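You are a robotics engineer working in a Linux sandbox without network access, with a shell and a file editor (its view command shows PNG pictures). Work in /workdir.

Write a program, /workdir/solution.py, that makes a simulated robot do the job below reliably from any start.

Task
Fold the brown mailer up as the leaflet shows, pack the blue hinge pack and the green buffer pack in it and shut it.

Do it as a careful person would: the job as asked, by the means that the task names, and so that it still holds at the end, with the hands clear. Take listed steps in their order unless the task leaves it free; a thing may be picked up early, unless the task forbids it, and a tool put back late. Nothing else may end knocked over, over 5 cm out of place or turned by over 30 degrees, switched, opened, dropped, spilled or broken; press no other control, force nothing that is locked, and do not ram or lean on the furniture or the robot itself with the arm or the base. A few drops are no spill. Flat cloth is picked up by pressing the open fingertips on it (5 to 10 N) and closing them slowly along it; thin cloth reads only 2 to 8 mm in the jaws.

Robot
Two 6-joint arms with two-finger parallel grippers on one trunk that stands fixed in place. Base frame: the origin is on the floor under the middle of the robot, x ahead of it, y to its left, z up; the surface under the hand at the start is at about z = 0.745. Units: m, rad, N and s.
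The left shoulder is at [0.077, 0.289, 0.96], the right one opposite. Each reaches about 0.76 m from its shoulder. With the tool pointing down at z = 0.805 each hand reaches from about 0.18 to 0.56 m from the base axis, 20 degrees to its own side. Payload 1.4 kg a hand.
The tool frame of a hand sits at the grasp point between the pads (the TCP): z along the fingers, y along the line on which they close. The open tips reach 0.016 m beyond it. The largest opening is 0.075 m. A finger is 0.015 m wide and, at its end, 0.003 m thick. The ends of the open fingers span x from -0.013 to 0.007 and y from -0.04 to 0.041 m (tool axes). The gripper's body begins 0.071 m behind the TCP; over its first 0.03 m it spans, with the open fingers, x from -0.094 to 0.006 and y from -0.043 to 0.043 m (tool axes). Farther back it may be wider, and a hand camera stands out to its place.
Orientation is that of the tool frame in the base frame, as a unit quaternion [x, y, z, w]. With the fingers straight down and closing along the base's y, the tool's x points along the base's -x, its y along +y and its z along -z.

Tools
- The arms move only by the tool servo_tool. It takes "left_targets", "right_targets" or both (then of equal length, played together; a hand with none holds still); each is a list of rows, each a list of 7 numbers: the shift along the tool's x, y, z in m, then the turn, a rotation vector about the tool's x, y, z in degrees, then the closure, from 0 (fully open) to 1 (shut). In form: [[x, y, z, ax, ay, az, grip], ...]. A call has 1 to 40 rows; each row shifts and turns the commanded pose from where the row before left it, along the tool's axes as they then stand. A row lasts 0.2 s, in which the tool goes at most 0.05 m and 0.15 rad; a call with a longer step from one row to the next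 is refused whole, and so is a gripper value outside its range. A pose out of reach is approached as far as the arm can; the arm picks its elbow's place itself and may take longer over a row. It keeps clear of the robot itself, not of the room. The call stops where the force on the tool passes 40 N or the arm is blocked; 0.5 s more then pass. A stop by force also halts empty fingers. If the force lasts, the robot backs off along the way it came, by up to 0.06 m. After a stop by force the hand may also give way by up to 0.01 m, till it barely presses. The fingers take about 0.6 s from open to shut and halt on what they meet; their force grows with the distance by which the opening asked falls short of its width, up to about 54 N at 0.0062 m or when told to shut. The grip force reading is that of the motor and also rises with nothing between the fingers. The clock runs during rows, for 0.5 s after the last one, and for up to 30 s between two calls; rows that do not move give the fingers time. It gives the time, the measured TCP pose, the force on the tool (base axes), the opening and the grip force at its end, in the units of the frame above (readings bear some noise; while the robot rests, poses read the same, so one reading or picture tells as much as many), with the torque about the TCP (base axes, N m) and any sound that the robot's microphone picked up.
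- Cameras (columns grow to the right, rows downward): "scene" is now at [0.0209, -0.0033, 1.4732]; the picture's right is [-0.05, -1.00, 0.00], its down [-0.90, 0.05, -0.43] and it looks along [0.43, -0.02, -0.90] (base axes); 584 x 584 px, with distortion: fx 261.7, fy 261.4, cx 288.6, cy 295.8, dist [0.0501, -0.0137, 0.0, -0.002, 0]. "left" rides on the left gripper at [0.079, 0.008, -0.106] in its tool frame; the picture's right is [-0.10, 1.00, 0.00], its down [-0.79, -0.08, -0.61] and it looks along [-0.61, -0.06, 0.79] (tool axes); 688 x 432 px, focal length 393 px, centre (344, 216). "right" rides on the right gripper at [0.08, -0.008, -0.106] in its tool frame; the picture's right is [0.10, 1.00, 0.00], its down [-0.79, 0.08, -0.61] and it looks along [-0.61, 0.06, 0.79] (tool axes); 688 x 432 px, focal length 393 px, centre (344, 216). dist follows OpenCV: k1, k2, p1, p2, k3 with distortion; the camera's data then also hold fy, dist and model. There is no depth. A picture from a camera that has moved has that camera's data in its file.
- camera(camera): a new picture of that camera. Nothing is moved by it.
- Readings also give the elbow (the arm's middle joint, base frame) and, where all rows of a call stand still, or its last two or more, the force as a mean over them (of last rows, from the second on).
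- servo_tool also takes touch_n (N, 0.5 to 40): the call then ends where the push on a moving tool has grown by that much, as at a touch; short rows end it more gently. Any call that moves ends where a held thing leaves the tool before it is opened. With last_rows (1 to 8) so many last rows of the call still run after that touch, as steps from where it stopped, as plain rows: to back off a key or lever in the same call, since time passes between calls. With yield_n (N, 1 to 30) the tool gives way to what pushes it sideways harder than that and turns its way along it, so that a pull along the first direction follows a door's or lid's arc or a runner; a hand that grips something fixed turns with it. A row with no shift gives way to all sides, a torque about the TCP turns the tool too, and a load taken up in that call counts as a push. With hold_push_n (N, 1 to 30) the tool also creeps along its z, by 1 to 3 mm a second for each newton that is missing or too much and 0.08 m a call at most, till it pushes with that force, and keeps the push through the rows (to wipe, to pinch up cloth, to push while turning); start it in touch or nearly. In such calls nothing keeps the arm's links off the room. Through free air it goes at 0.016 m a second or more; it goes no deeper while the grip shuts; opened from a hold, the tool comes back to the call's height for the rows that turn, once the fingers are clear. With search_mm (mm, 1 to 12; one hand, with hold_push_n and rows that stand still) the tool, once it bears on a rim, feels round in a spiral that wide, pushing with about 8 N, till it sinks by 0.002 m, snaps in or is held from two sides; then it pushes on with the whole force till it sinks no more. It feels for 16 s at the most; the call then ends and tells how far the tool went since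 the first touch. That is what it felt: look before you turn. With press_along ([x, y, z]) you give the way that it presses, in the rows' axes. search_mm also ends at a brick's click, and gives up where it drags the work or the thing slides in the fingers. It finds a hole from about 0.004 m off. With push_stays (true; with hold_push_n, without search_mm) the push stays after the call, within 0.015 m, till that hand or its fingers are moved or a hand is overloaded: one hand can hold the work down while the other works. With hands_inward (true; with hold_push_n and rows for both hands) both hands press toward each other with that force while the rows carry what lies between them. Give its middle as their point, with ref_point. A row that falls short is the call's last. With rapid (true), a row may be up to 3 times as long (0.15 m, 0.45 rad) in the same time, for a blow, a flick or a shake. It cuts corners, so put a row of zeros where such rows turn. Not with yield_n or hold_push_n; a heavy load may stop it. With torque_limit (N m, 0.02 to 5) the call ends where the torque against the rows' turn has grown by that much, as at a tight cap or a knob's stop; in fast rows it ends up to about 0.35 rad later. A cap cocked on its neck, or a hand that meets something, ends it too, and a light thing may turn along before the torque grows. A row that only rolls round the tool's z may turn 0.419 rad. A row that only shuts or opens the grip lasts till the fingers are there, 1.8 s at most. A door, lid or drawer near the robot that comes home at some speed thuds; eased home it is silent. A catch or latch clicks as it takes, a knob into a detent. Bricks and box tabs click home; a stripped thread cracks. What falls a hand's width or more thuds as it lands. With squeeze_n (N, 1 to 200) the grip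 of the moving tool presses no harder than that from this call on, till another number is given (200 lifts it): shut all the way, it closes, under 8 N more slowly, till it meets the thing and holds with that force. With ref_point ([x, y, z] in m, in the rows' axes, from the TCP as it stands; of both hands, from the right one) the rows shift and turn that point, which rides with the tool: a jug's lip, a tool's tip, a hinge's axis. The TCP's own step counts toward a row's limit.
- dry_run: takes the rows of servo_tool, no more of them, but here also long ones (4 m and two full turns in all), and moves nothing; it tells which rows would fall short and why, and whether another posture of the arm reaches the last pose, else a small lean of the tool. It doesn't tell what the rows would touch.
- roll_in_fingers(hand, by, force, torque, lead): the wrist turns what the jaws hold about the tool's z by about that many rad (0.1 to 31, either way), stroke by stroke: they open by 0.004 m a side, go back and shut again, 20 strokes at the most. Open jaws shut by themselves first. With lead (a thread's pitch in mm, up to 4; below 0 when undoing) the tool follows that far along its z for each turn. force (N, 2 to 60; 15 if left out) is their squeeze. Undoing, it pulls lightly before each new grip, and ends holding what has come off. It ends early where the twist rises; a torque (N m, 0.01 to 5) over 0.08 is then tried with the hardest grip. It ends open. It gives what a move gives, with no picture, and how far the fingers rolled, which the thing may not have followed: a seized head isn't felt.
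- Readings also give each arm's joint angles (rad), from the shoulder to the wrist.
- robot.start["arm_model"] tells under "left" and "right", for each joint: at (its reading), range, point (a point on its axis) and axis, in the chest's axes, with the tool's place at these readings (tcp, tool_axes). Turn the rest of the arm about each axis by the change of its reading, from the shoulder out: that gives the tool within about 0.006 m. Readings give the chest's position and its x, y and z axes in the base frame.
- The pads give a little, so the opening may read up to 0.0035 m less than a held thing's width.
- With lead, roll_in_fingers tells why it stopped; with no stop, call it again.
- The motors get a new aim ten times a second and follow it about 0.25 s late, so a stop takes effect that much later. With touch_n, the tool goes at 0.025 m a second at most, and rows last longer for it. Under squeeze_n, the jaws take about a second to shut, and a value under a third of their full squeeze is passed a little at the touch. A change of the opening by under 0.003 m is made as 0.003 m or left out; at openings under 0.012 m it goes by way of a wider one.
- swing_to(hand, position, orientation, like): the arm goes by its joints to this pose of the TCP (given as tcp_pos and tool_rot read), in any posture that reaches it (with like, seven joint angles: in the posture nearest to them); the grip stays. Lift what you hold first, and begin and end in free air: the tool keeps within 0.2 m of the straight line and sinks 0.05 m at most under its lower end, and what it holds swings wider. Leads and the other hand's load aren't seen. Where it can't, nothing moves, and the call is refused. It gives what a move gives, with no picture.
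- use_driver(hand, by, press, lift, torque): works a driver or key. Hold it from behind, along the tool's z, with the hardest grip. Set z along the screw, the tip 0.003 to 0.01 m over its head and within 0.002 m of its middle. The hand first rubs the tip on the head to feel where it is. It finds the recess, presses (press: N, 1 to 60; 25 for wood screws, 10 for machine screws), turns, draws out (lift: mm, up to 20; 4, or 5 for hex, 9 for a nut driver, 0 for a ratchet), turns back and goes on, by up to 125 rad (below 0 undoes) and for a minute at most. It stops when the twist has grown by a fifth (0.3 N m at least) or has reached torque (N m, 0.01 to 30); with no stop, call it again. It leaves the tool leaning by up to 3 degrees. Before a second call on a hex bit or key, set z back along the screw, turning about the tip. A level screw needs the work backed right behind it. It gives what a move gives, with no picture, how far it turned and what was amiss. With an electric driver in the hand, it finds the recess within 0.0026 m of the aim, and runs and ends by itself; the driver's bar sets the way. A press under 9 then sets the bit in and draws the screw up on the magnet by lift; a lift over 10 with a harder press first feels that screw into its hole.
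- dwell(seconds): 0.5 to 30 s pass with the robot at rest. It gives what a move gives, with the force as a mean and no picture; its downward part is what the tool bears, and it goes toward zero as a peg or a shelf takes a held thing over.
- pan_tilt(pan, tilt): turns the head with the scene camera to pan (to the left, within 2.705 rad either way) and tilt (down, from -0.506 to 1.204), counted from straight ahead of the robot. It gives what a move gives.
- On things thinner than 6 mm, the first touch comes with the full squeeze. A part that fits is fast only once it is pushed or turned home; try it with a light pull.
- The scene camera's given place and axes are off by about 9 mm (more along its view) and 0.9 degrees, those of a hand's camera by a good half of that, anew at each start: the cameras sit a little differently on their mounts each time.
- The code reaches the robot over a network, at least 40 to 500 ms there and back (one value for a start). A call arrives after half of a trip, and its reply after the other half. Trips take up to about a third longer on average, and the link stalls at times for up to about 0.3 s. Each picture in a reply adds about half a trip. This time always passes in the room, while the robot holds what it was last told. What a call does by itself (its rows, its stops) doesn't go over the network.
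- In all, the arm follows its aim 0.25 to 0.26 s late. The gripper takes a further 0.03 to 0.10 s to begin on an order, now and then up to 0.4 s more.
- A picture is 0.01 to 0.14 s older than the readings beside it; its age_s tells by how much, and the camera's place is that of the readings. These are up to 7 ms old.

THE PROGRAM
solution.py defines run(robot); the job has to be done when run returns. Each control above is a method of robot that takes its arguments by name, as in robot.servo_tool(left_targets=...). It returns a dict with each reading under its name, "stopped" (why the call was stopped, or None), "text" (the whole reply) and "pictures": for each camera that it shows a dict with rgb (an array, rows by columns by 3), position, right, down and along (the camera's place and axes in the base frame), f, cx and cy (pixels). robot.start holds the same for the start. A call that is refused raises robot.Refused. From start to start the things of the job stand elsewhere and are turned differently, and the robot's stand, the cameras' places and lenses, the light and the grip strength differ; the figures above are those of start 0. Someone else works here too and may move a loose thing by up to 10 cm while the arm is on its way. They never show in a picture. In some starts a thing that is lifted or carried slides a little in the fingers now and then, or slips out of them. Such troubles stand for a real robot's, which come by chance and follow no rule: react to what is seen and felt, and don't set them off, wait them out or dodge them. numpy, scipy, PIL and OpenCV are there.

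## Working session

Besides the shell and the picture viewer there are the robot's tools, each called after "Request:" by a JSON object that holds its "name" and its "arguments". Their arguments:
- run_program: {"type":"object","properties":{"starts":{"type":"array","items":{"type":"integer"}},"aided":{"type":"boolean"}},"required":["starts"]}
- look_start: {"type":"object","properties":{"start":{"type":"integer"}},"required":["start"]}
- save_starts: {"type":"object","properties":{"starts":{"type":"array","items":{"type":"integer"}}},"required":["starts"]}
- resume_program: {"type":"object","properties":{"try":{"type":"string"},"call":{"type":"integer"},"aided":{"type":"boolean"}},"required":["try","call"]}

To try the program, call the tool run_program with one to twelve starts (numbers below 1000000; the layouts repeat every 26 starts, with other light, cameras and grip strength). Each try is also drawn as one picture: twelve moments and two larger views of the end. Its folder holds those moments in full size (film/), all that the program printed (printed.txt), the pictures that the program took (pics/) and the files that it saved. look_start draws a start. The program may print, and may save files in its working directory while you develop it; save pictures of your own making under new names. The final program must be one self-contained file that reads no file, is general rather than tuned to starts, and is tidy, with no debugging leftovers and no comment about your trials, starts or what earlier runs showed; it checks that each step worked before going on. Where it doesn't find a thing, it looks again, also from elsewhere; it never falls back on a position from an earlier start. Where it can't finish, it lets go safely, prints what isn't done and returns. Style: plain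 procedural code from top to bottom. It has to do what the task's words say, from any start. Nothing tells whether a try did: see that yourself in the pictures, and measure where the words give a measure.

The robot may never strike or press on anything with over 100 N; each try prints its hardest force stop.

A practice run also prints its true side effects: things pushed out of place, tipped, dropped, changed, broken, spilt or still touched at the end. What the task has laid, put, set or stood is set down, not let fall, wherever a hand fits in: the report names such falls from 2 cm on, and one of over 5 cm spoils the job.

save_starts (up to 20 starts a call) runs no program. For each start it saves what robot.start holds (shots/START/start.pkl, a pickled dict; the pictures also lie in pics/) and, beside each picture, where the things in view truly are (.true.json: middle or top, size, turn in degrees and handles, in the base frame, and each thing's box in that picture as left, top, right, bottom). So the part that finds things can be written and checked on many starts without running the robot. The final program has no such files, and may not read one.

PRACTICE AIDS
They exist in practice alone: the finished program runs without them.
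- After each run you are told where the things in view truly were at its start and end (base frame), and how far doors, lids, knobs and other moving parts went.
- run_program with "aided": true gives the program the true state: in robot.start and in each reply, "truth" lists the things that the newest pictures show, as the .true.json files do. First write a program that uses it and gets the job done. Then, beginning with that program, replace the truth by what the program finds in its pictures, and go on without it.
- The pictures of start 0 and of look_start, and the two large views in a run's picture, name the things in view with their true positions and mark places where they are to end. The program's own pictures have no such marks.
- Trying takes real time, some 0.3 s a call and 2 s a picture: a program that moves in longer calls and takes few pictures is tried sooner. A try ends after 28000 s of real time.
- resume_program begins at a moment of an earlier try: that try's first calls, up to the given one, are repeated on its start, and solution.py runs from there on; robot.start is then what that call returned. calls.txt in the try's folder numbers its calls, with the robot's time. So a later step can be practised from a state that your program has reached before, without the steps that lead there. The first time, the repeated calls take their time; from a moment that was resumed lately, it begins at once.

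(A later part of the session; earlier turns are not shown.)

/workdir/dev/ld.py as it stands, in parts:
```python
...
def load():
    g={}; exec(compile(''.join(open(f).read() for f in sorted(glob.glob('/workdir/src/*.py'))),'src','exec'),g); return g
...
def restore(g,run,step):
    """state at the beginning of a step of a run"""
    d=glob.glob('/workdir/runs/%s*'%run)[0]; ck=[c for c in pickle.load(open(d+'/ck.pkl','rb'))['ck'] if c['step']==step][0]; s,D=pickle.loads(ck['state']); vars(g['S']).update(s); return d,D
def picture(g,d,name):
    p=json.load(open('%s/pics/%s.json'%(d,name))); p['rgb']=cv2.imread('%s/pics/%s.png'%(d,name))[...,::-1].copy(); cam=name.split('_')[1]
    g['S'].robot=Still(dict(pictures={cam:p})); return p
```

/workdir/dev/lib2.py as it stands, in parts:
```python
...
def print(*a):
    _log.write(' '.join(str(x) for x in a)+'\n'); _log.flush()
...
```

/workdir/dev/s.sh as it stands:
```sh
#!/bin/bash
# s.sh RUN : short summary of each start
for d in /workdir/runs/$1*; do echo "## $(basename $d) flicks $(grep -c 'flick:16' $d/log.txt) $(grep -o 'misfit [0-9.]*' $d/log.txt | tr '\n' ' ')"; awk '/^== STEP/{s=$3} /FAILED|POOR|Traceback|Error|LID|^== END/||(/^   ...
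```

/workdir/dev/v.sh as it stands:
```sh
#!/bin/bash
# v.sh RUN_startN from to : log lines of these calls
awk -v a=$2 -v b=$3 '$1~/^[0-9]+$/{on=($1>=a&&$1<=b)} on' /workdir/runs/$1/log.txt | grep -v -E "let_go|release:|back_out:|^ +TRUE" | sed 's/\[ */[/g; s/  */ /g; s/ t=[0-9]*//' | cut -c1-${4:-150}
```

```bash
cd /workdir; dev/s.sh 095; cat src/c_packs_see.py
```

```text
## 095_start132 flicks 3 misfit 1.08 
  [10] 346 FAILED the tuck flap has not stayed bent
  [13] 437 LID 39 true 41.7
  [14] 460 LID 87 true 90.9
  [14] == END t=1216 box [0 1 0] 0 B=91 F=89 Lid=91 Tuck=89 lI=91 lO=90 lT=89 lW=93 lbe=90 lfe=90 rI=90 rO=90 rT=90 rW=92 rbe=90 rfe=90
## 095_start133 flicks 4 misfit 1.24 
  [13] 433 LID 39 true 40.0
  [14] 456 LID 89 true 90.9
  [14] == END t=1168 box [-1  0  0] -0 B=91 F=89 Lid=91 Tuck=89 lI=90 lO=90 lT=89 lW=90 lbe=90 lfe=90 rI=93 rO=90 rT=86 rW=93 rbe=90 rfe=90
## 095_start134 flicks 6 misfit 0.90 
  [5]   ! 224 stopped in row 6 (right hand): the force on the tool passed its limit at 40 N (the readings are from after the stop); the commanded pose is now the measured one [
  [13] 451 LID 41 true 41.6
  [14] 474 LID 91 true 90.9
  [14] == END t=1216 box [ 0 -2  0] -0 B=91 F=89 Lid=91 Tuck=89 lI=88 lO=90 lT=91 lW=92 lbe=90 lfe=90 rI=90 rO=90 rT=89 rW=93 rbe=90 rfe=90
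## 095_start135 flicks 3 misfit 0.95 
  [13] 420 LID 39 true 39.8
  [14] 443 LID 85 true 90.9
  [14] == END t=1154 box [ 0 -2  0] -0 B=91 F=89 Lid=91 Tuck=89 lI=89 lO=90 lT=90 lW=93 lbe=90 lfe=90 rI=90 rO=90 rT=90 rW=95 rbe=90 rfe=90
## 095_start136 flicks 3 misfit 0.98 
  [13] 432 LID 43 true 42.0
  [14] 455 LID 87 true 90.9
  [14] == END t=1229 box [0 0 0] 0 B=91 F=89 Lid=91 Tuck=89 lI=93 lO=90 lT=86 lW=94 lbe=90 lfe=90 rI=91 rO=90 rT=88 rW=92 rbe=90 rfe=90
## 095_start137 flicks 6 misfit 1.22 
  [5]   ! 230 stopped (right hand): the force on the tool passed its limit at 40 N (the readings are from after the stop); the commanded pose is now the measured one []
  [13] 456 LID 41 true 40.2
  [14] 479 LID 91 true 90.9
  [14] == END t=1274 box [ 0 -1  0] -1 B=91 F=89 Lid=91 Tuck=89 lI=90 lO=90 lT=90 lW=92 lbe=90 lfe=90 rI=90 rO=90 rT=89 rW=93 rbe=90 rfe=90
## 095_start138 flicks 3 misfit 1.02 
  [8] 311 FAILED the blue hinge pack sits badly in the jaws
  [8] 328 FAILED the blue hinge pack sits badly in the jaws
  [8] 345 FAILED the blue hinge pack sits badly in the jaws
  [8] 363 FAILED the blue hinge pack is not in the jaws
  [8] 393 FAILED the blue hinge pack sits badly in the jaws
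  [8] == END t=938 box [-1  1  0] 0 B=89 F=89 lI=93 lO=90 lT=87 lW=-1 lbe=90 lfe=90 rI=91 rO=90 rT=88 rbe=90 rfe=90
## 095_start139 flicks 4 misfit 1.29 
  [13] 433 LID 41 true 40.2
  [14] 456 LID 87 true 90.9
  [14] == END t=1202 box [-1  1  0] -0 B=91 F=89 Lid=91 Tuck=89 lI=92 lO=90 lT=87 lW=93 lbe=90 lfe=90 rI=90 rO=90 rT=89 rW=91 rbe=90 rfe=90
## 095_start140 flicks 3 misfit 1.05 
  [13] 418 LID 43 true 41.9
  [14] 441 LID 87 true 90.9
  [14] == END t=1151 box [0 2 0] 0 B=91 F=89 Lid=91 Tuck=89 lI=91 lO=90 lT=88 lW=89 lbe=90 lfe=90 rI=89 rO=90 rT=90 rW=93 rbe=90 rfe=90
## 095_start141 flicks 3 misfit 1.12 
  [13] 408 LID 43 true 41.7
  [14] 431 LID 89 true 90.9
  [14] == END t=1127 box [ 0 -1  0] -1 B=91 F=89 Lid=91 Tuck=89 lI=89 lO=90 lT=91 lW=92 lbe=90 lfe=90 rI=93 rO=90 rT=86 rW=94 rbe=90 rfe=90
## 095_start142 flicks 3 misfit 0.92 
  [13] 436 LID 41 true 41.6
  [14] 459 LID 83 true 90.9
  [14] == END t=1260 box [ 1 -3  0] 1 B=91 F=89 Lid=91 Tuck=89 lI=88 lO=90 lT=91 lW=92 lbe=90 lfe=90 rI=93 rO=90 rT=87 rW=93 rbe=90 rfe=90
## 095_start143 flicks 4 misfit 1.18 
  [13] 424 LID 39 true 40.2
  [14] 447 LID 83 true 90.9
  [14] == END t=1250 box [ 0 -2  0] 0 B=91 F=89 Lid=91 Tuck=89 lI=90 lO=90 lT=90 lW=92 lbe=90 lfe=90 rI=92 rO=90 rT=88 rW=94 rbe=90 rfe=90

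# ------------------------------------------------------------------------------- finding the packs

def pack_colour(view, name):
    """The pixels that have a pack's colour, judged against the grey of the table beside the mailer."""
    x, y = np.meshgrid(np.arange(260, 560, 10), np.r_[-520:-130:10, 140:530:10])
    table = pick(view.colour, project(view, np.stack([x, y, np.full_like(x, TABLE)], axis=-1)))
    table = table[table.mean(2) > 0.45]
    colour = view.colour / (np.median(table, axis=0) if len(table) else 1)
    channel = PACKS[name][1]
    own, others = colour[..., channel], np.delete(colour, channel, axis=2)
    return (own - others.mean(2) > 0.11 + 0.05 * own) & (own - others.max(2) > 0.07)


def on_level(view, pixels, height):
    """Where the rays of pixels meet a level this high above the table."""
    rays = rays_of(view, pixels)
    return view.position + rays * (S.box['z'] + height - view.position[2]) / np.minimum(rays[:, 2:], -1e-3)


def coloured_points(view, name, height):
    """Where a pack's colour is seen on a level this high above the table, in the mailer's frame."""
    pixels = np.argwhere(pack_colour(view, name))[:, ::-1]
    axes, origin = frame_of(S.box)
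    return (on_level(view, pixels, height) - origin) @ axes if len(pixels) else np.zeros((0, 3))


def spot_of(view, name):
    """The middle of a pack's colour in the mailer's frame, however the pack lies, or None."""
    points = coloured_points(view, name, 20)[:, :2]
    points = points[(np.abs(points) < (200, 520)).all(1)]
    if len(points):
        points = points[np.linalg.norm(points - np.median(points, axis=0), axis=1) < 80]
    return np.percentile(points, (5, 95), axis=0).mean(0) if len(points) > 80 else None


def find_pack(view, name):
    """The x, y and bearing of a pack that lies flat on the table and in full view, or None."""
    width, length, height = PACKS[name][0]
    corners = np.array([(x * length / 2, y * width / 2, z * height)
                        for x in (-1, 1) for y in (-1, 1) for z in (0, 1)])
    directions = np.array([cos(np.arange(0, 360, 15)), sin(np.arange(0, 360, 15))])
    coloured = pack_colour(view, name)
    count, labels = cv2.connectedComponents(np.uint8(grown(coloured, 4)))
    fits = []
    for label in range(1, count):
        pixels = np.argwhere(coloured & (labels == label))[:, ::-1]
        if len(pixels) < 60:
            continue
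        middle, extents = on_level(view, pixels, height).mean(0), (pixels @ directions).max(0)
        if not (200 < middle[0] < 650 and abs(middle[1]) < 650):
            continue
        scale = np.linalg.norm(middle - view.position) / view.lens[0, 0]

        def misfit(place):
            outline = project(view, corners @ rot_z(place[2]).T + [place[0], place[1], S.box['z']])
            return ((outline @ directions).max(0) - extents) * scale - place[3]

        for bearing in (0, 45, 90, 135):
            guess = [*middle[:2], bearing, 0]
            fit = least_squares(misfit, guess, loss='soft_l1', diff_step=1e-3, max_nfev=30)
            fits.append(((fit.fun.std() + abs(fit.x[3]) / 3) / (2.6 + 0.6 * scale), *fit.x[:3]))
    return min(fits)[1:] if fits and min(fits)[0] < 1 else None
```

```bash
cd /workdir; grep -n "STEP" runs/095_start138/log.txt; awk '/STEP 8/{on=1} on' runs/095_start138/log.txt | grep -v -E "let_go|release:|back_out:|^ +TRUE" | sed 's/\[ */[/g; s/  */ /g; s/ t=[0-9]*//' | cut -c1-170 | head -60; ls runs/095_start138/pics | tail -30
```

```text
1:== STEP 0 calibrate call 2 t=2
23:== STEP 1 raise_end_walls call 53 t=89
65:== STEP 2 crease_front_wall call 107 t=259
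77:== STEP 3 fold_ears left call 120 t=302
97:== STEP 4 fold_ears right call 143 t=369
117:== STEP 5 fold_side_wall first call 166 t=438
170:== STEP 6 fold_side_wall second call 226 t=590
241:== STEP 7 centre_mailer call 302 t=781
244:== STEP 8 pack blue hinge pack call 303 t=781
== STEP 8 pack blue hinge pack call 303
304 SURVEY pack:2 at 417 -1 -0.5 moved -0 0 q=0.93 miss=1 extra=0 F=88 B=89 Lid=1 
304 SPOT blue [9.2 320.8] true [13.2 326.1 9. ] 92 0
304 SPOT green [-52.7 -349.5] true [-49.9 -357. 8. ] -12 0
305 SURVEY centre_mailer:3 at 417 -1 -0.6 moved -0 0 q=0.95 miss=1 extra=0 F=88 B=89 Lid=1 
305 PACK blue hinge pack scene [434.2 322.7 92.1] true (array([433.2, 324.9, 753.5]), 92, 0)
305 SPOT blue [8.8 320.5] true [12.8 326. 9. ] 92 0
306 l look_closely:5 [13 355 86] e [1 2 1] 0 F [0 0 1] op 75 | box [-1 1 0] 0 
307 PACK blue hinge pack left [432.1 325.3 92.3] true (array([433.2, 324.9, 753.5]), 92, 0)
308 l take_pack:2 [11 326 37] e [-1 0 0] 0 F [-2 0 2] op 75 | box [-1 1 0] 0 
309 l take_pack:3 [9 327 6] e [-2 0 -1] 0 F [0 0 0] op 75 | box [-1 1 0] 0 
310 l take_pack:4 [9 326 5] e [-2 0 -2] 0 F [0 -1 2] op 54 | box [-1 1 0] 0 
311 FAILED the blue hinge pack sits badly in the jaws
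321 SURVEY pack:2 at 417 -1 -0.5 moved 0 -0 q=0.94 miss=1 extra=0 F=88 B=89 Lid=1 
321 SPOT blue [8. 320.5] true [12. 326.1 9. ] 92 0
321 SPOT green [-52.9 -349.5] true [-50.1 -357. 8. ] -12 0
322 SURVEY centre_mailer:3 at 417 -1 -0.5 moved 0 -0 q=0.94 miss=1 extra=0 F=88 B=89 Lid=1 
322 PACK blue hinge pack scene [433.3 323. 91.9] true (array([432.2, 325. , 753.5]), 92, 0)
322 SPOT blue [8.1 320.6] true [12. 326.2 9. ] 92 0
323 l look_closely:5 [10 354 85] e [-2 0 0] 0 F [0 0 0] op 74 | box [-1 1 0] 0 
324 PACK blue hinge pack left [431.1 325.2 92.4] true (array([432.2, 325. , 753.5]), 92, 0)
325 l take_pack:2 [10 326 38] e [-1 -1 1] 0 F [0 0 1] op 74 | box [-1 1 0] 0 
326 l take_pack:3 [10 327 7] e [-1 0 0] 0 F [-1 0 1] op 74 | box [-1 1 0] 0 
327 l take_pack:4 [9 326 5] e [-2 0 -2] 0 F [1 0 2] op 54 | box [-1 1 0] 0 
328 FAILED the blue hinge pack sits badly in the jaws
338 SURVEY pack:2 at 417 -1 -0.5 moved -0 -0 q=0.95 miss=1 extra=0 F=88 B=89 Lid=1 
338 SPOT blue [7.7 320.6] true [12.1 326.2 9. ] 93 0
338 SPOT green [-52.7 -349.5] true [-49.9 -356.9 8. ] -12 0
339 SURVEY centre_mailer:3 at 417 -1 -0.5 moved -0 0 q=0.94 miss=1 extra=0 F=88 B=89 Lid=1 
339 PACK blue hinge pack scene [433.1 323.1 93. ] true (array([432.2, 325. , 753.5]), 93, 0)
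339 SPOT blue [7.8 320.5] true [12.1 326.1 9. ] 93 0
340 l look_closely:5 [11 354 85] e [0 0 0] 1 F [0 0 2] op 74 | box [-1 1 0] 0 
341 PACK blue hinge pack left [429.6 324.6 92.4] true (array([432.2, 325. , 753.5]), 93, 0)
342 l take_pack:2 [9 325 37] e [-1 -1 0] 0 F [0 0 2] op 74 | box [-1 1 0] 0 
343 l take_pack:3 [8 325 6] e [-2 -1 -1] 0 F [-1 0 1] op 74 | box [-1 1 0] 0 
344 l take_pack:4 [6 325 3] e [-3 -1 -4] 0 F [-1 -2 0] op 54 | box [-1 1 0] 0 
345 FAILED the blue hinge pack sits badly in the jaws
357 SURVEY pack:2 at 417 -1 -0.5 moved 0 -0 q=0.94 miss=1 extra=0 F=88 B=89 Lid=1 
357 SPOT blue [4.8 320.6] true [8.1 326.3 9. ] 92 0
357 SPOT green [-53.2 -349.3] true [-50.5 -356.8 8. ] -12 0
358 SURVEY centre_mailer:3 at 417 -1 -0.6 moved -0 0 q=0.95 miss=1 extra=0 F=88 B=89 Lid=1 
358 PACK blue hinge pack scene [430. 323.2 92.2] true (array([428.2, 325. , 753.5]), 92, 0)
358 SPOT blue [4.4 320.4] true [7.7 326.1 9. ] 92 0
359 l look_closely:5 [5 355 85] e [-3 0 0] 1 F [0 0 1] op 74 | box [-1 1 0] 0 
360 PACK blue hinge pack left [426.6 325.2 92.1] true (array([428.2, 325. , 753.5]), 92, 0)
361 l take_pack:2 [6 327 37] e [0 1 0] 0 F [1 -1 1] op 74 | box [-1 1 0] 0 
362 l take_pack:3 [5 327 7] e [-2 1 0] 0 F [0 0 1] op 74 | box [-1 1 0] 0 
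363 l take_pack:4 [3 325 4] e [-3 -1 -3] 0 F [-1 -1 0] op 0 | box [-1 1 0] 0 
363 FAILED the blue hinge pack is not in the jaws
372 SURVEY pack:2 at 417 -1 -0.5 moved 0 -0 q=0.94 miss=1 extra=0 F=88 B=89 Lid=1 
372 SPOT blue [40.1 241.9] true [44.8 245.7 9. ] 91 0
372 SPOT green [-52.9 -349.5] true [-50.1 -357. 8. ] -12 0
373 SURVEY centre_mailer:3 at 417 -1 -0.6 moved -0 0 q=0.95 miss=1 extra=0 F=88 B=89 Lid=1 
373 PACK blue hinge pack scene [465.1 243.3 89.7] true (array([464.2, 244.2, 753.5]), 91, 0)
373 SPOT blue [40. 241.8] true [44.7 245.6 9. ] 91 0
374 l drag_pack:10 [45 246 74] e [-1 1 -1] 1 F [-1 -1 1] op 0 | box [-1 1 0] 0 
375 l drag_pack:12 [44 245 59] e [-1 1 -1] 1 F [0 0 0] op 0 | box [-1 1 0] 0 
376 l drag_pack:12 [44 246 50] e [-2 1 -2] 0 F [2 -1 1] op 0 | box [-1 1 0] 0 
377 l drag_pack:12 [44 246 42] e [-2 1 -2] 1 F [0 0 0] op 0 | box [-1 1 0] 0 
378 l drag_pack:12 [43 245 34] e [-2 1 -2] 1 F [0 0 2] op 0 | box [-1 1 0] 0 
362_scene.json
362_scene.png
364_left.json
364_left.png
368_left.json
368_left.png
378_scene.json
378_scene.png
379_scene.json
379_scene.png
381_left.json
381_left.png
385_left.json
385_left.png
397_scene.json
397_scene.png
398_scene.json
398_scene.png
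400_left.json
400_left.png
412_scene.json
412_scene.png
413_scene.json
413_scene.png
427_scene.json
427_scene.png
429_left.json
429_left.png
433_left.json
433_left.png
```

```bash
cd /workdir; ls runs/095_start138/pics | grep left.png | tr '\n' ' '; dev/v.sh 095_start138 378 404; cat dev/mont.py; sed -n 1,140p src/b_see.py
```

```text
000_left.png 012_left.png 015_left.png 017_left.png 020_left.png 022_left.png 024_left.png 027_left.png 029_left.png 032_left.png 034_left.png 171_left.png 347_left.png 351_left.png 364_left.png 368_left.png 381_left.png 385_left.png 400_left.png 429_left.png 433_left.png 378 l drag_pack:12 [43 245 34] e [-2 1 -2] 1 F [0 0 2] op 0 | box [-1 1 0] 0 
379 l drag_pack:12 [44 246 26] e [-2 2 -2] 1 F [0 0 0] op 0 | box [-1 1 0] 0 
380 l drag_pack:12 [47 245 23] e [1 0 3] 0 F [-2 0 3] op 0 | box [-1 1 0] 0 
381 l drag_pack:12 [56 244 23] e [11 -1 11] 2 F [-1 0 6] op 0 | box [-1 1 0] 0 
382 l drag_pack:15 [-6 294 23] e [4 -6 1] 2 F [2 -2 1] op 0 | box [-1 1 0] 0 
383 l drag_pack:17 [-11 299 23] e [2 -6 1] 1 F [1 -1 1] op 0 | box [-1 1 0] 0 
384 l lift_off:3 [-25 300 133] e [1 1 0] 1 F [1 0 -1] op 0 | box [-1 1 0] 0 
387 SURVEY centre_mailer:3 at 417 -1 -0.5 moved -0 -0 q=0.94 miss=1 extra=0 F=88 B=89 Lid=1 
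387 PACK blue hinge pack scene [429.3 279.2 90.3] true (array([428.1, 281. , 753.5]), 90, 0)
387 SPOT blue [4.2 277. ] true [8.4 282.3 9. ] 90 0
388 l look_closely:5 [9 311 83] e [0 0 -2] 1 F [1 0 0] op 75 | box [-1 1 0] 0 
389 PACK blue hinge pack left [426. 280.5 90.3] true (array([428.1, 281. , 753.5]), 90, 0)
390 l take_pack:2 [4 283 37] e [-2 1 0] 0 F [0 0 0] op 75 | box [-1 1 0] 0 
391 l take_pack:3 [6 283 6] e [-1 1 -1] 0 F [0 0 0] op 75 | box [-1 1 0] 0 
392 l take_pack:4 [3 284 4] e [-3 2 -3] 1 F [-1 -1 0] op 54 | box [-1 1 0] 0 
393 FAILED the blue hinge pack sits badly in the jaws
 PLACED [4.4 281.4 9. ] 91.15358942078909 0
== END box [-1 1 0] 0 B=89 F=89 lI=93 lO=90 lT=87 lW=-1 lbe=90 lfe=90 rI=91 rO=90 rT=88 rbe=90 rfe=90
import cv2,numpy as np,sys,glob,os
# usage: mont.py run [cols] [filter...]
run=sys.argv[1]
d=sorted(glob.glob(f'/workdir/runs/{run}*'))[-1] if run!='last' else sorted(glob.glob('/workdir/runs/*'))[-1]
cols=int(sys.argv[2]) if len(sys.argv)>2 else 2
fs=[f for f in sorted(glob.glob(d+'/pics/*.png')) if not os.path.basename(f).startswith('000')]
sel=sys.argv[3:]
if sel:
    if ':' in sel[0]:
        a,b=sel[0].split(':'); fs=fs[int(a) if a else None:int(b) if b else None]
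    else: fs=[f for f in fs if any(s in os.path.basename(f) for s in sel)]
W=min(688,1500//cols);H=int(W*432/688)
I=[]
for f in fs:
    im=cv2.imread(f)
    if 'scene' in f:
        c=os.environ.get('CROP','140,350,125').split(','); y0,y1,x0=map(int,c); w=int((y1-y0)*688/432)
        im=im[y0:y1,x0:x0+w]
    im=cv2.resize(im,(W,H),interpolation=cv2.INTER_CUBIC if 'scene' in f else cv2.INTER_AREA)
    cv2.putText(im,os.path.basename(f)[:-4],(5,18),0,0.55,(0,255,255),2); I.append(im)
while len(I)%cols: I.append(I[0]*0)
cv2.imwrite('/tmp/m.png',np.vstack([np.hstack(I[i:i+cols]) for i in range(0,len(I),cols)]))
print(d,len(fs))

# ------------------------------------------------------------------------------------- the cameras

def look(camera):
    """A new picture with its camera's lens and true place. The table's brightness is about 1."""
    picture = S.robot.camera(camera=camera)['pictures'][camera]
    colour = cv2.GaussianBlur(picture['rgb'].astype('float32'), (0, 0), 0.7)
    colour /= np.percentile(colour.mean(2), 80)
    axes = np.column_stack([picture['right'], picture['down'], picture['along']])
    view = SimpleNamespace(
        camera=camera, colour=colour, light=colour.mean(2), warm=colour[..., 0] - colour[..., 2],
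        position=np.array(picture['position']) * 1000, axes=Rotation.from_matrix(axes).as_matrix(),
        lens=np.array([[picture['f'], 0, picture['cx']], [0, picture.get('fy', picture['f']), picture['cy']],
                       [0, 0, 1]], float), distortion=np.array(picture.get('dist', np.zeros(5)), float),
        clutter=np.zeros(colour.shape[:2], bool))
    if camera in HANDS:
        arm = S.arm[camera]
        if arm.mount is None:
            tool = Rotation.from_quat(S.reply[f'{camera}_tool_rot']).as_matrix()
            offset = view.position - np.array(S.reply[f'{camera}_tcp_pos']) * 1000
            arm.mount = (tool.T @ offset - [0, 0, TIP], tool.T @ view.axes)
        view.joints = settled_joints(camera)
        view.position, view.axes = hand_camera(camera, view.joints, arm.errors)
    elif S.scene:
        view.position, view.axes, view.clutter = S.scene.position, S.scene.axes, S.scene.clutter
    return view


def camera_mount(hand, errors):
    position, axes = S.arm[hand].mount
    return position + errors[12:15], rotation(errors[15:18]) @ axes


def hand_camera(hand, joints, errors):
    position, tool, _ = forward(hand, joints + joint_errors(errors, joints))
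    offset, axes = camera_mount(hand, errors)
    return position + tool @ offset, tool @ axes


def placed(view, position, axes):
    """The same view with its camera in another place."""
    return SimpleNamespace(**dict(vars(view), position=position, axes=axes))


def project(view, points):
    """Pixels of points; those that the lens cannot see are put far outside the picture."""
    seen = (points - view.position) @ view.axes
    depth = np.where(seen[..., 2] > 20, seen[..., 2], np.nan)
    x, y = seen[..., 0] / depth, seen[..., 1] / depth
    k1, k2, p1, p2, k3 = view.distortion
    r2 = x * x + y * y
    radial = np.where(r2 < 3, 1 + k1 * r2 + k2 * r2 ** 2 + k3 * r2 ** 3, np.nan)
    bent = np.stack([x * radial + 2 * p1 * x * y + p2 * (r2 + 2 * x * x),
                     y * radial + 2 * p2 * x * y + p1 * (r2 + 2 * y * y)], axis=-1)
    return np.nan_to_num(bent * np.diag(view.lens)[:2] + view.lens[:2, 2], nan=-999)


def rays_of(view, pixels):
    flat = cv2.undistortPoints(np.array(pixels, float).reshape(-1, 1, 2), view.lens, view.distortion)
    return np.c_[flat[:, 0], np.ones(len(flat))] @ view.axes.T


def pick(image, pixels):
    return cv2.remap(image, pixels.astype('float32'), None, cv2.INTER_LINEAR)


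def grown(mask, pixels):
    """A mask made wider, or narrower, by so many pixels."""
    change = cv2.dilate if pixels > 0 else cv2.erode
    return change(mask.astype('uint8'), np.ones((2 * abs(pixels) + 1,) * 2, 'uint8')) > 0


def shows_card(view, box, pixels):
    """For each pixel, whether a panel of the mailer lies on its ray."""
    rays, hit = rays_of(view, pixels), np.zeros(len(pixels), bool)
    for axes, origin, (normals, limits) in zip(*panel_frames(box), PANEL_SIDES):
        start, runs = (view.position - origin) @ axes, rays @ axes
        depth = (np.copysign(1.5, start[2]) - start[2]) / (runs[:, 2] + 1e-12)
        hit |= (depth > 0) & ((start[:2] + depth[:, None] * runs[:, :2]) @ normals.T < limits + 0.01).all(1)
    return hit


def edge_points(view, box):
    """Points on the edges of the panels' faces that look at the camera, and the edges' directions."""
    axes, origins = (part[EDGE_PANEL] for part in panel_frames(box))
    points, faces = np.einsum('nij,nj->ni', axes, EDGE_POINT) + origins, axes[:, :, 2]
    points += 1.5 * faces * np.sign(np.sum((view.position - points) * faces, axis=1))[:, None]
    return points, np.cross(np.einsum('nij,nj->ni', axes, EDGE_NORMAL), faces)


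def rim(view, box, margin):
    """The edge points on the mailer's outline in a picture: indices, pixels and outward normals."""
    points, directions = edge_points(view, box)
    pixels = project(view, points)
    runs = project(view, points + directions) - pixels
    lengths = np.linalg.norm(runs, axis=1)
    normals = runs[:, ::-1] * [1, -1] / (lengths[:, None] + 1e-9)
    normals[shows_card(view, box, pixels + 0.8 * normals)] *= -1
    free = (lengths > 0.1) & (pixels > 6).all(1) & (pixels < np.array(view.light.shape[::-1]) - 7).all(1)
    for distance in (-2, -0.8, 0.8, margin):
        free &= shows_card(view, box, pixels + distance * normals) == (distance < 0)
    return np.flatnonzero(free), pixels[free], normals[free]


def robust_step(slopes, shifts, scale, spread, towards=0):
    """The change of some parameters that best explains shifts of edges, heedless of outliers."""
    step = np.zeros(len(spread))
    for _ in range(10):
        weighted = slopes / (1 + ((shifts - slopes @ step) / max(0.5, scale)) ** 2)[:, None]
        information = slopes.T @ weighted
        step = np.linalg.solve(information + np.diag(1 / spread ** 2),
                               weighted.T @ shifts + towards / spread ** 2)
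    return step, information, np.sum(np.abs(shifts - slopes @ step) < 1)


# ---------------------------------------------------------------- measuring the arms by the blank

# Where a hand stands to picture the blank (x from the robot, y from the blank), and how it points.
LOOKS = [((320, 110, 170), (0, 0, 0)), ((350, 50, 100), (0, 0, -30)),
         ((340, 130, 130), (-90, 30, 0)), ((370, 170, 160), (0, 0, -90)),
         ((430, 130, 120), (-90, 15, -100)), ((320, 100, 100), (-90, 15, -70)),
         ((360, 20, 150), (-60, 25, -20)), ((420, 170, 90), (-90, 45, -30)),
         ((380, 200, 120), (0, 25, -60)), ((340, 70, 140), (0, 10, 20))]
BLANK = flat_blank(0, 0, 0, 0)


def match_blank(view, box, reach, turn):
    """How well, and where near a place, the flat blank fits the picture laid out on the table."""
    grid = np.arange(-350 - reach, 351 + reach, 4.0)
    x, y = np.meshgrid(grid + box['x'], grid + box['y'], indexing='ij')
    pixels = project(view, np.stack([x, y, np.full_like(x, box['z'] + 3)], axis=-1))
    light = pick(view.light, pixels)
    lit, warmth = light > 0.45, pick(view.warm, pixels) / np.maximum(light, 0.45)
    require(lit.any(), f'the {view.camera} camera does not see the table')
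    low, high = np.percentile(warmth[lit], (15, 90))
    card = ((np.clip((warmth - low) / (high - low + 1e-6), 0, 1) - 0.5) * lit).astype('float32')
    matches = []
    for yaw in box['yaw'] + np.arange(-turn, turn + 0.1, 1.5):
        shape = np.zeros((176, 176), 'uint8')
        for *_, outline in PANELS.values():
```

```bash
cd /workdir; python3 dev/mont.py 095_start138 2 347_left 351_left 368_left 433_left
```

```text
/workdir/runs/095_start138 4
```

View /tmp/m.png

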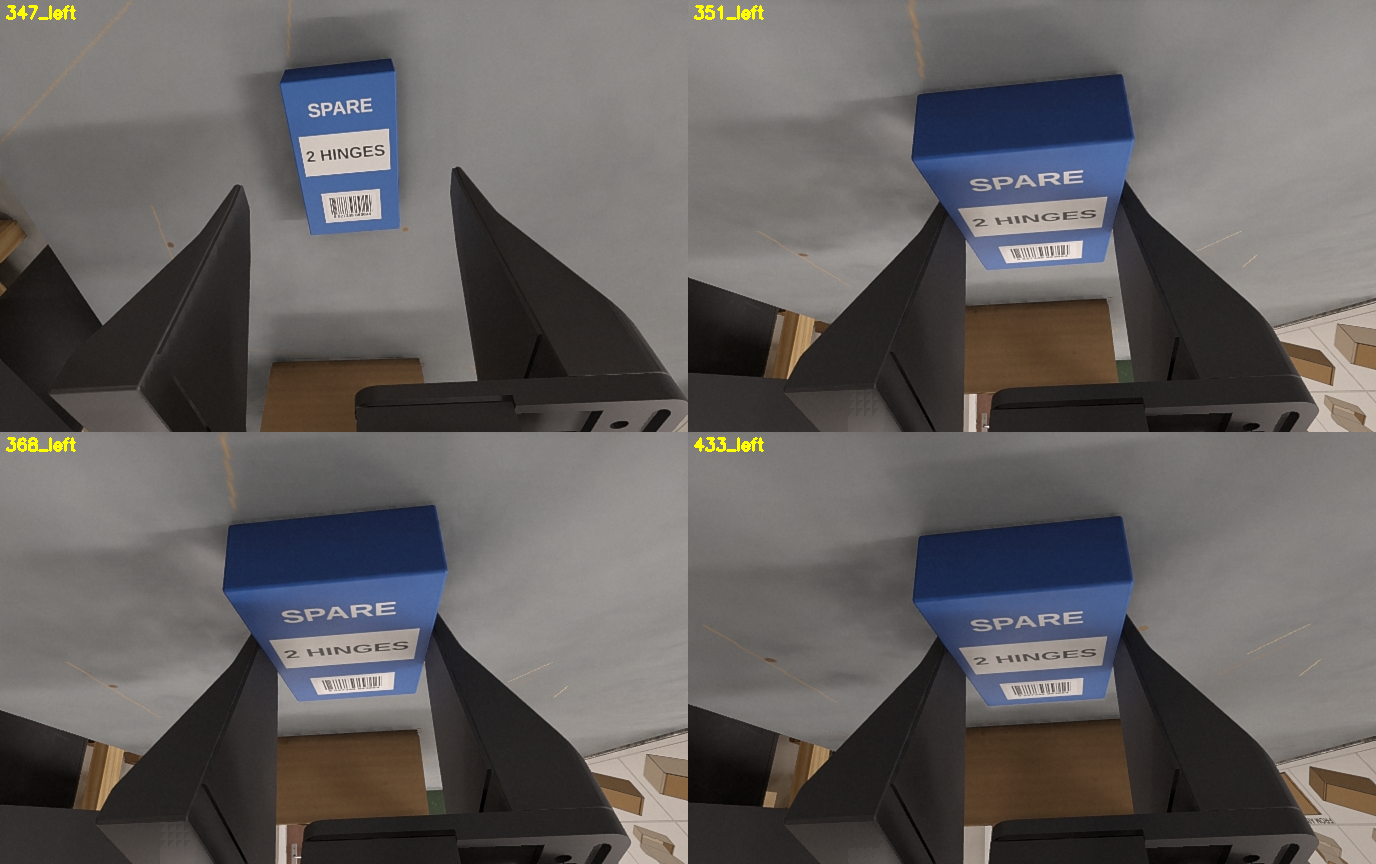

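```bash
cd /workdir; cat dev/off.py dev/ld.py; cat runs/095_start138/pics/351_left.json | head -c 1500
```

```text
# offline: exec the library with a perfect robot
import pickle,os,sys,numpy as np
os.chdir('/tmp')
def lib(*names):
    g={}
    exec(''.join(open('/workdir/dev/%s.py'%n).read() for n in names),g); g['print']=print
    st=pickle.load(open('/workdir/shots/0/start.pkl','rb'))
    class Mock:
        start=st
        def servo_tool(s,**kw):
            r=dict(g['S'].r); r['text']=''; r['stopped']=None
            for h in g['HANDS']:
                a=g['S'].arm[h]; r[h+'_joint angles']=np.insert(a.q,2,0); r[h+'_opening']=0.075*(1-a.grip)
                for row in kw.get(h+'_targets',[]):
                    if np.linalg.norm(row[:3])>.05 or np.linalg.norm(row[3:6])>8.5: print('LONG ROW',h,np.round(row,3))
            return r
        def dwell(s,seconds): return s.servo_tool()
    g['init'](Mock()); g['S'].verbose=False
    return g
# loads the sources offline
import pickle,glob,json,numpy as np,cv2
np.set_printoptions(precision=1,suppress=True,linewidth=200)
def load():
    g={}; exec(compile(''.join(open(f).read() for f in sorted(glob.glob('/workdir/src/*.py'))),'src','exec'),g); return g
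class Still:
    def __init__(s,start): s.start=start; s.pic=start['pictures']
    def camera(s,camera): return dict(pictures=s.pic)
def restore(g,run,step):
    """state at the beginning of a step of a run"""
    d=glob.glob('/workdir/runs/%s*'%run)[0]; ck=[c for c in pickle.load(open(d+'/ck.pkl','rb'))['ck'] if c['step']==step][0]; s,D=pickle.loads(ck['state']); vars(g['S']).update(s); return d,D
def picture(g,d,name):
    p=json.load(open('%s/pics/%s.json'%(d,name))); p['rgb']=cv2.imread('%s/pics/%s.png'%(d,name))[...,::-1].copy(); cam=name.split('_')[1]
    g['S'].robot=Still(dict(pictures={cam:p})); return p
{"position": [0.418, 0.4589, 0.8176], "right": [0.9987, -0.0519, -0.0045], "down": [-0.0165, -0.3979, 0.9172], "along": [-0.0494, -0.9159, -0.3982], "f": 392.6, "cx": 344.0, "cy": 216.0, "age_s": 0.034}
```

```bash
cd /workdir; cat > /tmp/t.py <<'E'
import sys; sys.path.insert(0,'dev')
from ld import *
from types import SimpleNamespace
g=load(); d,D=restore(g,'095_start138',8); S=g['S']
def view(name):
    p=picture(g,d,name)
    colour=cv2.GaussianBlur(p['rgb'].astype('float32'),(0,0),0.7); colour/=np.percentile(colour.mean(2),80)
    axes=np.column_stack([p['right'],p['down'],p['along']])
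    return SimpleNamespace(colour=colour,position=np.array(p['position'])*1000,axes=axes,lens=np.array([[p['f'],0,p['cx']],[0,p['f'],p['cy']],[0,0,1.]]),distortion=np.zeros(5)),p['rgb']
I=[]
for n in ('347_left','351_left'):
    v,rgb=view(n)
    x, y = np.meshgrid(np.arange(260, 560, 10), np.r_[-520:-130:10, 140:530:10])
    px=g['project'](v,np.stack([x, y, np.full_like(x, 745)], axis=-1)); t=g['pick'](v.colour,px); ok=t.mean(2)>.45
    print(n,ok.sum(),np.round(np.median(t[ok],0)*100))
    m=g['pack_colour'](v,'blue hinge pack'); im=rgb[...,::-1].copy(); im[m]=(0,0,255)
    for p in px[ok]: cv2.circle(im,tuple(int(a) for a in p),1,(0,255,0),-1)
    I.append(im)
cv2.imwrite('/tmp/m.png',np.hstack(I))
E
python3 /tmp/t.py
```

```text
347_left 645 [98. 96. 95.]
351_left 1562 [70. 52. 35.]
```

View /tmp/m.png

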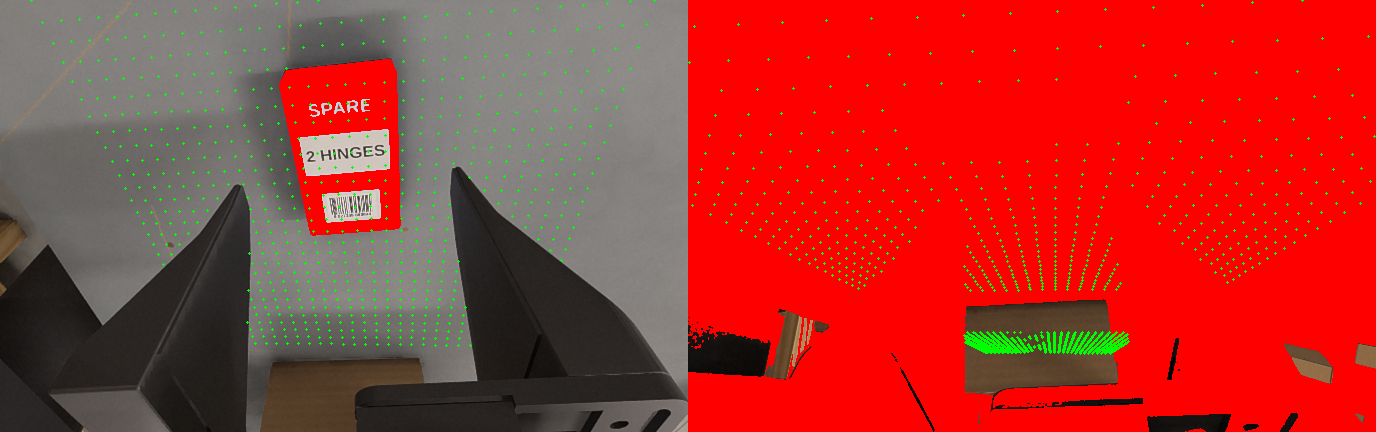

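```bash
cd /workdir; cat > /tmp/t.py <<'E'
import sys; sys.path.insert(0,'dev')
from ld import *
from types import SimpleNamespace
import os
g=load(); S=g['S']
def view(f):
    p=json.load(open(f[:-4]+'.json')); rgb=cv2.imread(f)[...,::-1]
    colour=cv2.GaussianBlur(rgb.astype('float32'),(0,0),0.7); colour/=np.percentile(colour.mean(2),80)
    axes=np.column_stack([p['right'],p['down'],p['along']])
    return SimpleNamespace(colour=colour,position=np.array(p['position'])*1000,axes=axes,lens=np.array([[p['f'],0,p['cx']],[0,p.get('fy',p['f']),p['cy']],[0,0,1.]]),distortion=np.array(p.get('dist',np.zeros(5)),float))
R=[]
for d in sorted(glob.glob('runs/095*')+glob.glob('runs/086*')+glob.glob('runs/085*')+glob.glob('runs/08[0-4]*')):
    for f in sorted(glob.glob(d+'/pics/*.png')):
        n=int(os.path.basename(f).split('_')[0])
        if n<320 or ('scene' in f and n>350): continue
        v=view(f)
        x, y = np.meshgrid(np.arange(260, 560, 10), np.r_[-520:-130:10, 140:530:10])
        px=g['project'](v,np.stack([x, y, np.full_like(x, 745)], axis=-1)); t=g['pick'](v.colour,px); t=t[t.mean(2)>.45]
        if not len(t): print('none',f); continue
        m=np.median(t,0); t2=t[np.ptp(t,axis=1)<.35*t.mean(1)]; m2=np.median(t2,0) if len(t2) else np.ones(3)
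        R.append((np.ptp(m)/m.mean(),np.ptp(m2)/m2.mean(),len(t),len(t2),np.abs(m/m2-1).max(),f))
print(len(R))
for r in sorted(R)[-12:]: print('%.2f %.2f %d %d %.2f %s'%r)
print()
for r in sorted(R,key=lambda r:r[4])[-8:]: print('%.2f %.2f %d %d %.2f %s'%r)
print(min(r[3] for r in R))
E
python3 /tmp/t.py; grep -n "std()\|\.var(\|np.std\|np.var" src/*.py; dev/v.sh 095_start132 330 365
```

```text
641
0.39 0.06 1274 679 0.20 runs/095_start132/pics/480_left.png
0.39 0.09 1341 702 0.21 runs/085_start129/pics/469_left.png
0.40 0.13 1396 658 0.20 runs/085_start123/pics/460_left.png
0.40 0.12 1299 663 0.20 runs/083_start106/pics/462_left.png
0.42 0.12 1338 549 0.22 runs/085_start131/pics/464_left.png
0.43 0.13 1328 695 0.22 runs/086_start211/pics/447_left.png
0.46 0.12 882 470 0.35 runs/086_start221/pics/514_left.png
0.55 0.28 1316 723 0.21 runs/086_start218/pics/468_left.png
0.67 0.05 1550 564 0.64 runs/095_start138/pics/368_left.png
0.67 0.05 1562 568 0.64 runs/095_start138/pics/351_left.png
0.68 0.04 1178 425 0.63 runs/095_start138/pics/433_left.png
0.68 0.05 1480 531 0.65 runs/095_start138/pics/385_left.png

0.06 0.01 991 513 0.26 runs/086_start216/pics/340_left.png
0.37 0.02 1362 679 0.27 runs/095_start139/pics/498_left.png
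0.46 0.12 882 470 0.35 runs/086_start221/pics/514_left.png
0.14 0.10 1092 548 0.39 runs/095_start137/pics/381_left.png
0.68 0.04 1178 425 0.63 runs/095_start138/pics/433_left.png
0.67 0.05 1550 564 0.64 runs/095_start138/pics/368_left.png
0.67 0.05 1562 568 0.64 runs/095_start138/pics/351_left.png
0.68 0.05 1480 531 0.65 runs/095_start138/pics/385_left.png
200
src/b_see.py:238:    return result.fun[40:].std()
src/c_packs_see.py:62:            fits.append(((fit.fun.std() + abs(fit.x[3]) / 3) / (2.6 + 0.6 * scale), *fit.x[:3]))
330 r grip_side_wall:3 [-39 104 44] e [-3 0 -1] 0 F [1 0 2] op 9 | box [-1 0 1] 0 
331 r grip_side_wall:4 [-41 107 42] e [-5 2 -3] 1 F [-1 0 21] op 9 | box [-1 0 0] 0 
332 l fold_tuck:4 [65 66 231] e [-1 0 1] 0 F [4 2 0] op 46 | box [-1 0 0] 0 
333 l fold_tuck:5 [66 66 230] e [-1 0 0] 0 F [0 0 0] op 2 | box [-1 0 1] 0 
334 l fold_tuck:6 [80 59 182] e [-3 -7 8] 2 F [-3 -2 2] op 2 | box [3 0 3] -2 B=86 Lid=-10 Tuck=129
335 wait 10 | box [4 0 3] -2 
336 l fold_tuck:8 [22 66 204] e [-6 0 1] 2 F [2 3 0] op 2 | box [0 2 2] 0 B=90 Lid=5 Tuck=77
337 l fold_tuck:9 [27 66 203] e [-1 0 0] 0 F [1 1 -1] op 37 | box [0 2 1] 0 Lid=1
338 l fold_tuck:10 [35 170 206] e [0 0 1] 1 F [0 -1 -2] op 37 | box [0 2 1] 0 
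341 r free_side_wall:1 [-37 102 44] e [3 -3 2] 0 F [1 1 1] op 9 | box [0 2 1] 0 
342 r free_side_wall:2 [-37 102 44] e [3 -3 2] 0 F [0 1 -1] op 30 | box [0 2 0] 0 
343 r lift_off:3 [-58 102 147] e [0 0 3] 0 F [2 1 -1] op 30 | box [0 2 0] 0 
346 SURVEY fold_tuck:13 at 418 4 -0.1 moved 0 1 q=0.90 miss=735 extra=0 F=88 B=90 Lid=1 Tuck=45 
346 FAILED the tuck flap has not stayed bent
351 SURVEY centre_mailer:3 at 418 4 -0.2 moved 0 0 q=0.92 miss=734 extra=0 F=88 B=90 Lid=1 Tuck=45 
352 r grip_side_wall:2 [-29 100 49] e [7 -5 4] 2 F [0 1 3] op 30 | box [0 1 0] 0 Lid=3 Tuck=136
353 r grip_side_wall:3 [-31 103 47] e [5 -2 2] 1 F [1 1 4] op 9 | box [0 3 0] 0 Lid=0 Tuck=78
354 r grip_side_wall:4 [-35 105 45] e [1 0 0] 1 F [0 0 21] op 9 | box [0 3 1] 0 
355 l fold_tuck:4 [51 76 217] e [7 10 -4] 2 F [-1 1 0] op 45 | box [1 2 2] -1 Lid=-3 rT=91
356 l fold_tuck:5 [50 69 222] e [6 3 1] 2 F [0 3 1] op 2 | box [1 2 2] -1 Tuck=51
357 l fold_tuck:6 [83 62 184] e [0 -4 10] 2 F [-3 -2 3] op 2 | box [5 3 5] -3 TILT 3 B=86 Lid=-11 Tuck=130
358 wait 10 | box [6 3 5] -3 
359 l fold_tuck:8 [25 68 205] e [-3 2 3] 1 F [1 4 0] op 2 | box [1 3 3] -1 B=90 Lid=4 Tuck=78
360 l fold_tuck:9 [27 68 204] e [-1 2 2] 0 F [0 0 0] op 37 | box [1 3 2] 0 Lid=1
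361 l fold_tuck:10 [36 170 208] e [0 0 3] 1 F [0 -1 -2] op 37 | box [1 3 2] 0 
364 r free_side_wall:1 [-29 103 48] e [4 -1 3] 1 F [0 0 -2] op 9 | box [0 1 1] 0 
365 r free_side_wall:2 [-28 102 50] e [5 -2 5] 1 F [0 -1 0] op 30 | box [0 1 0] 0 
```

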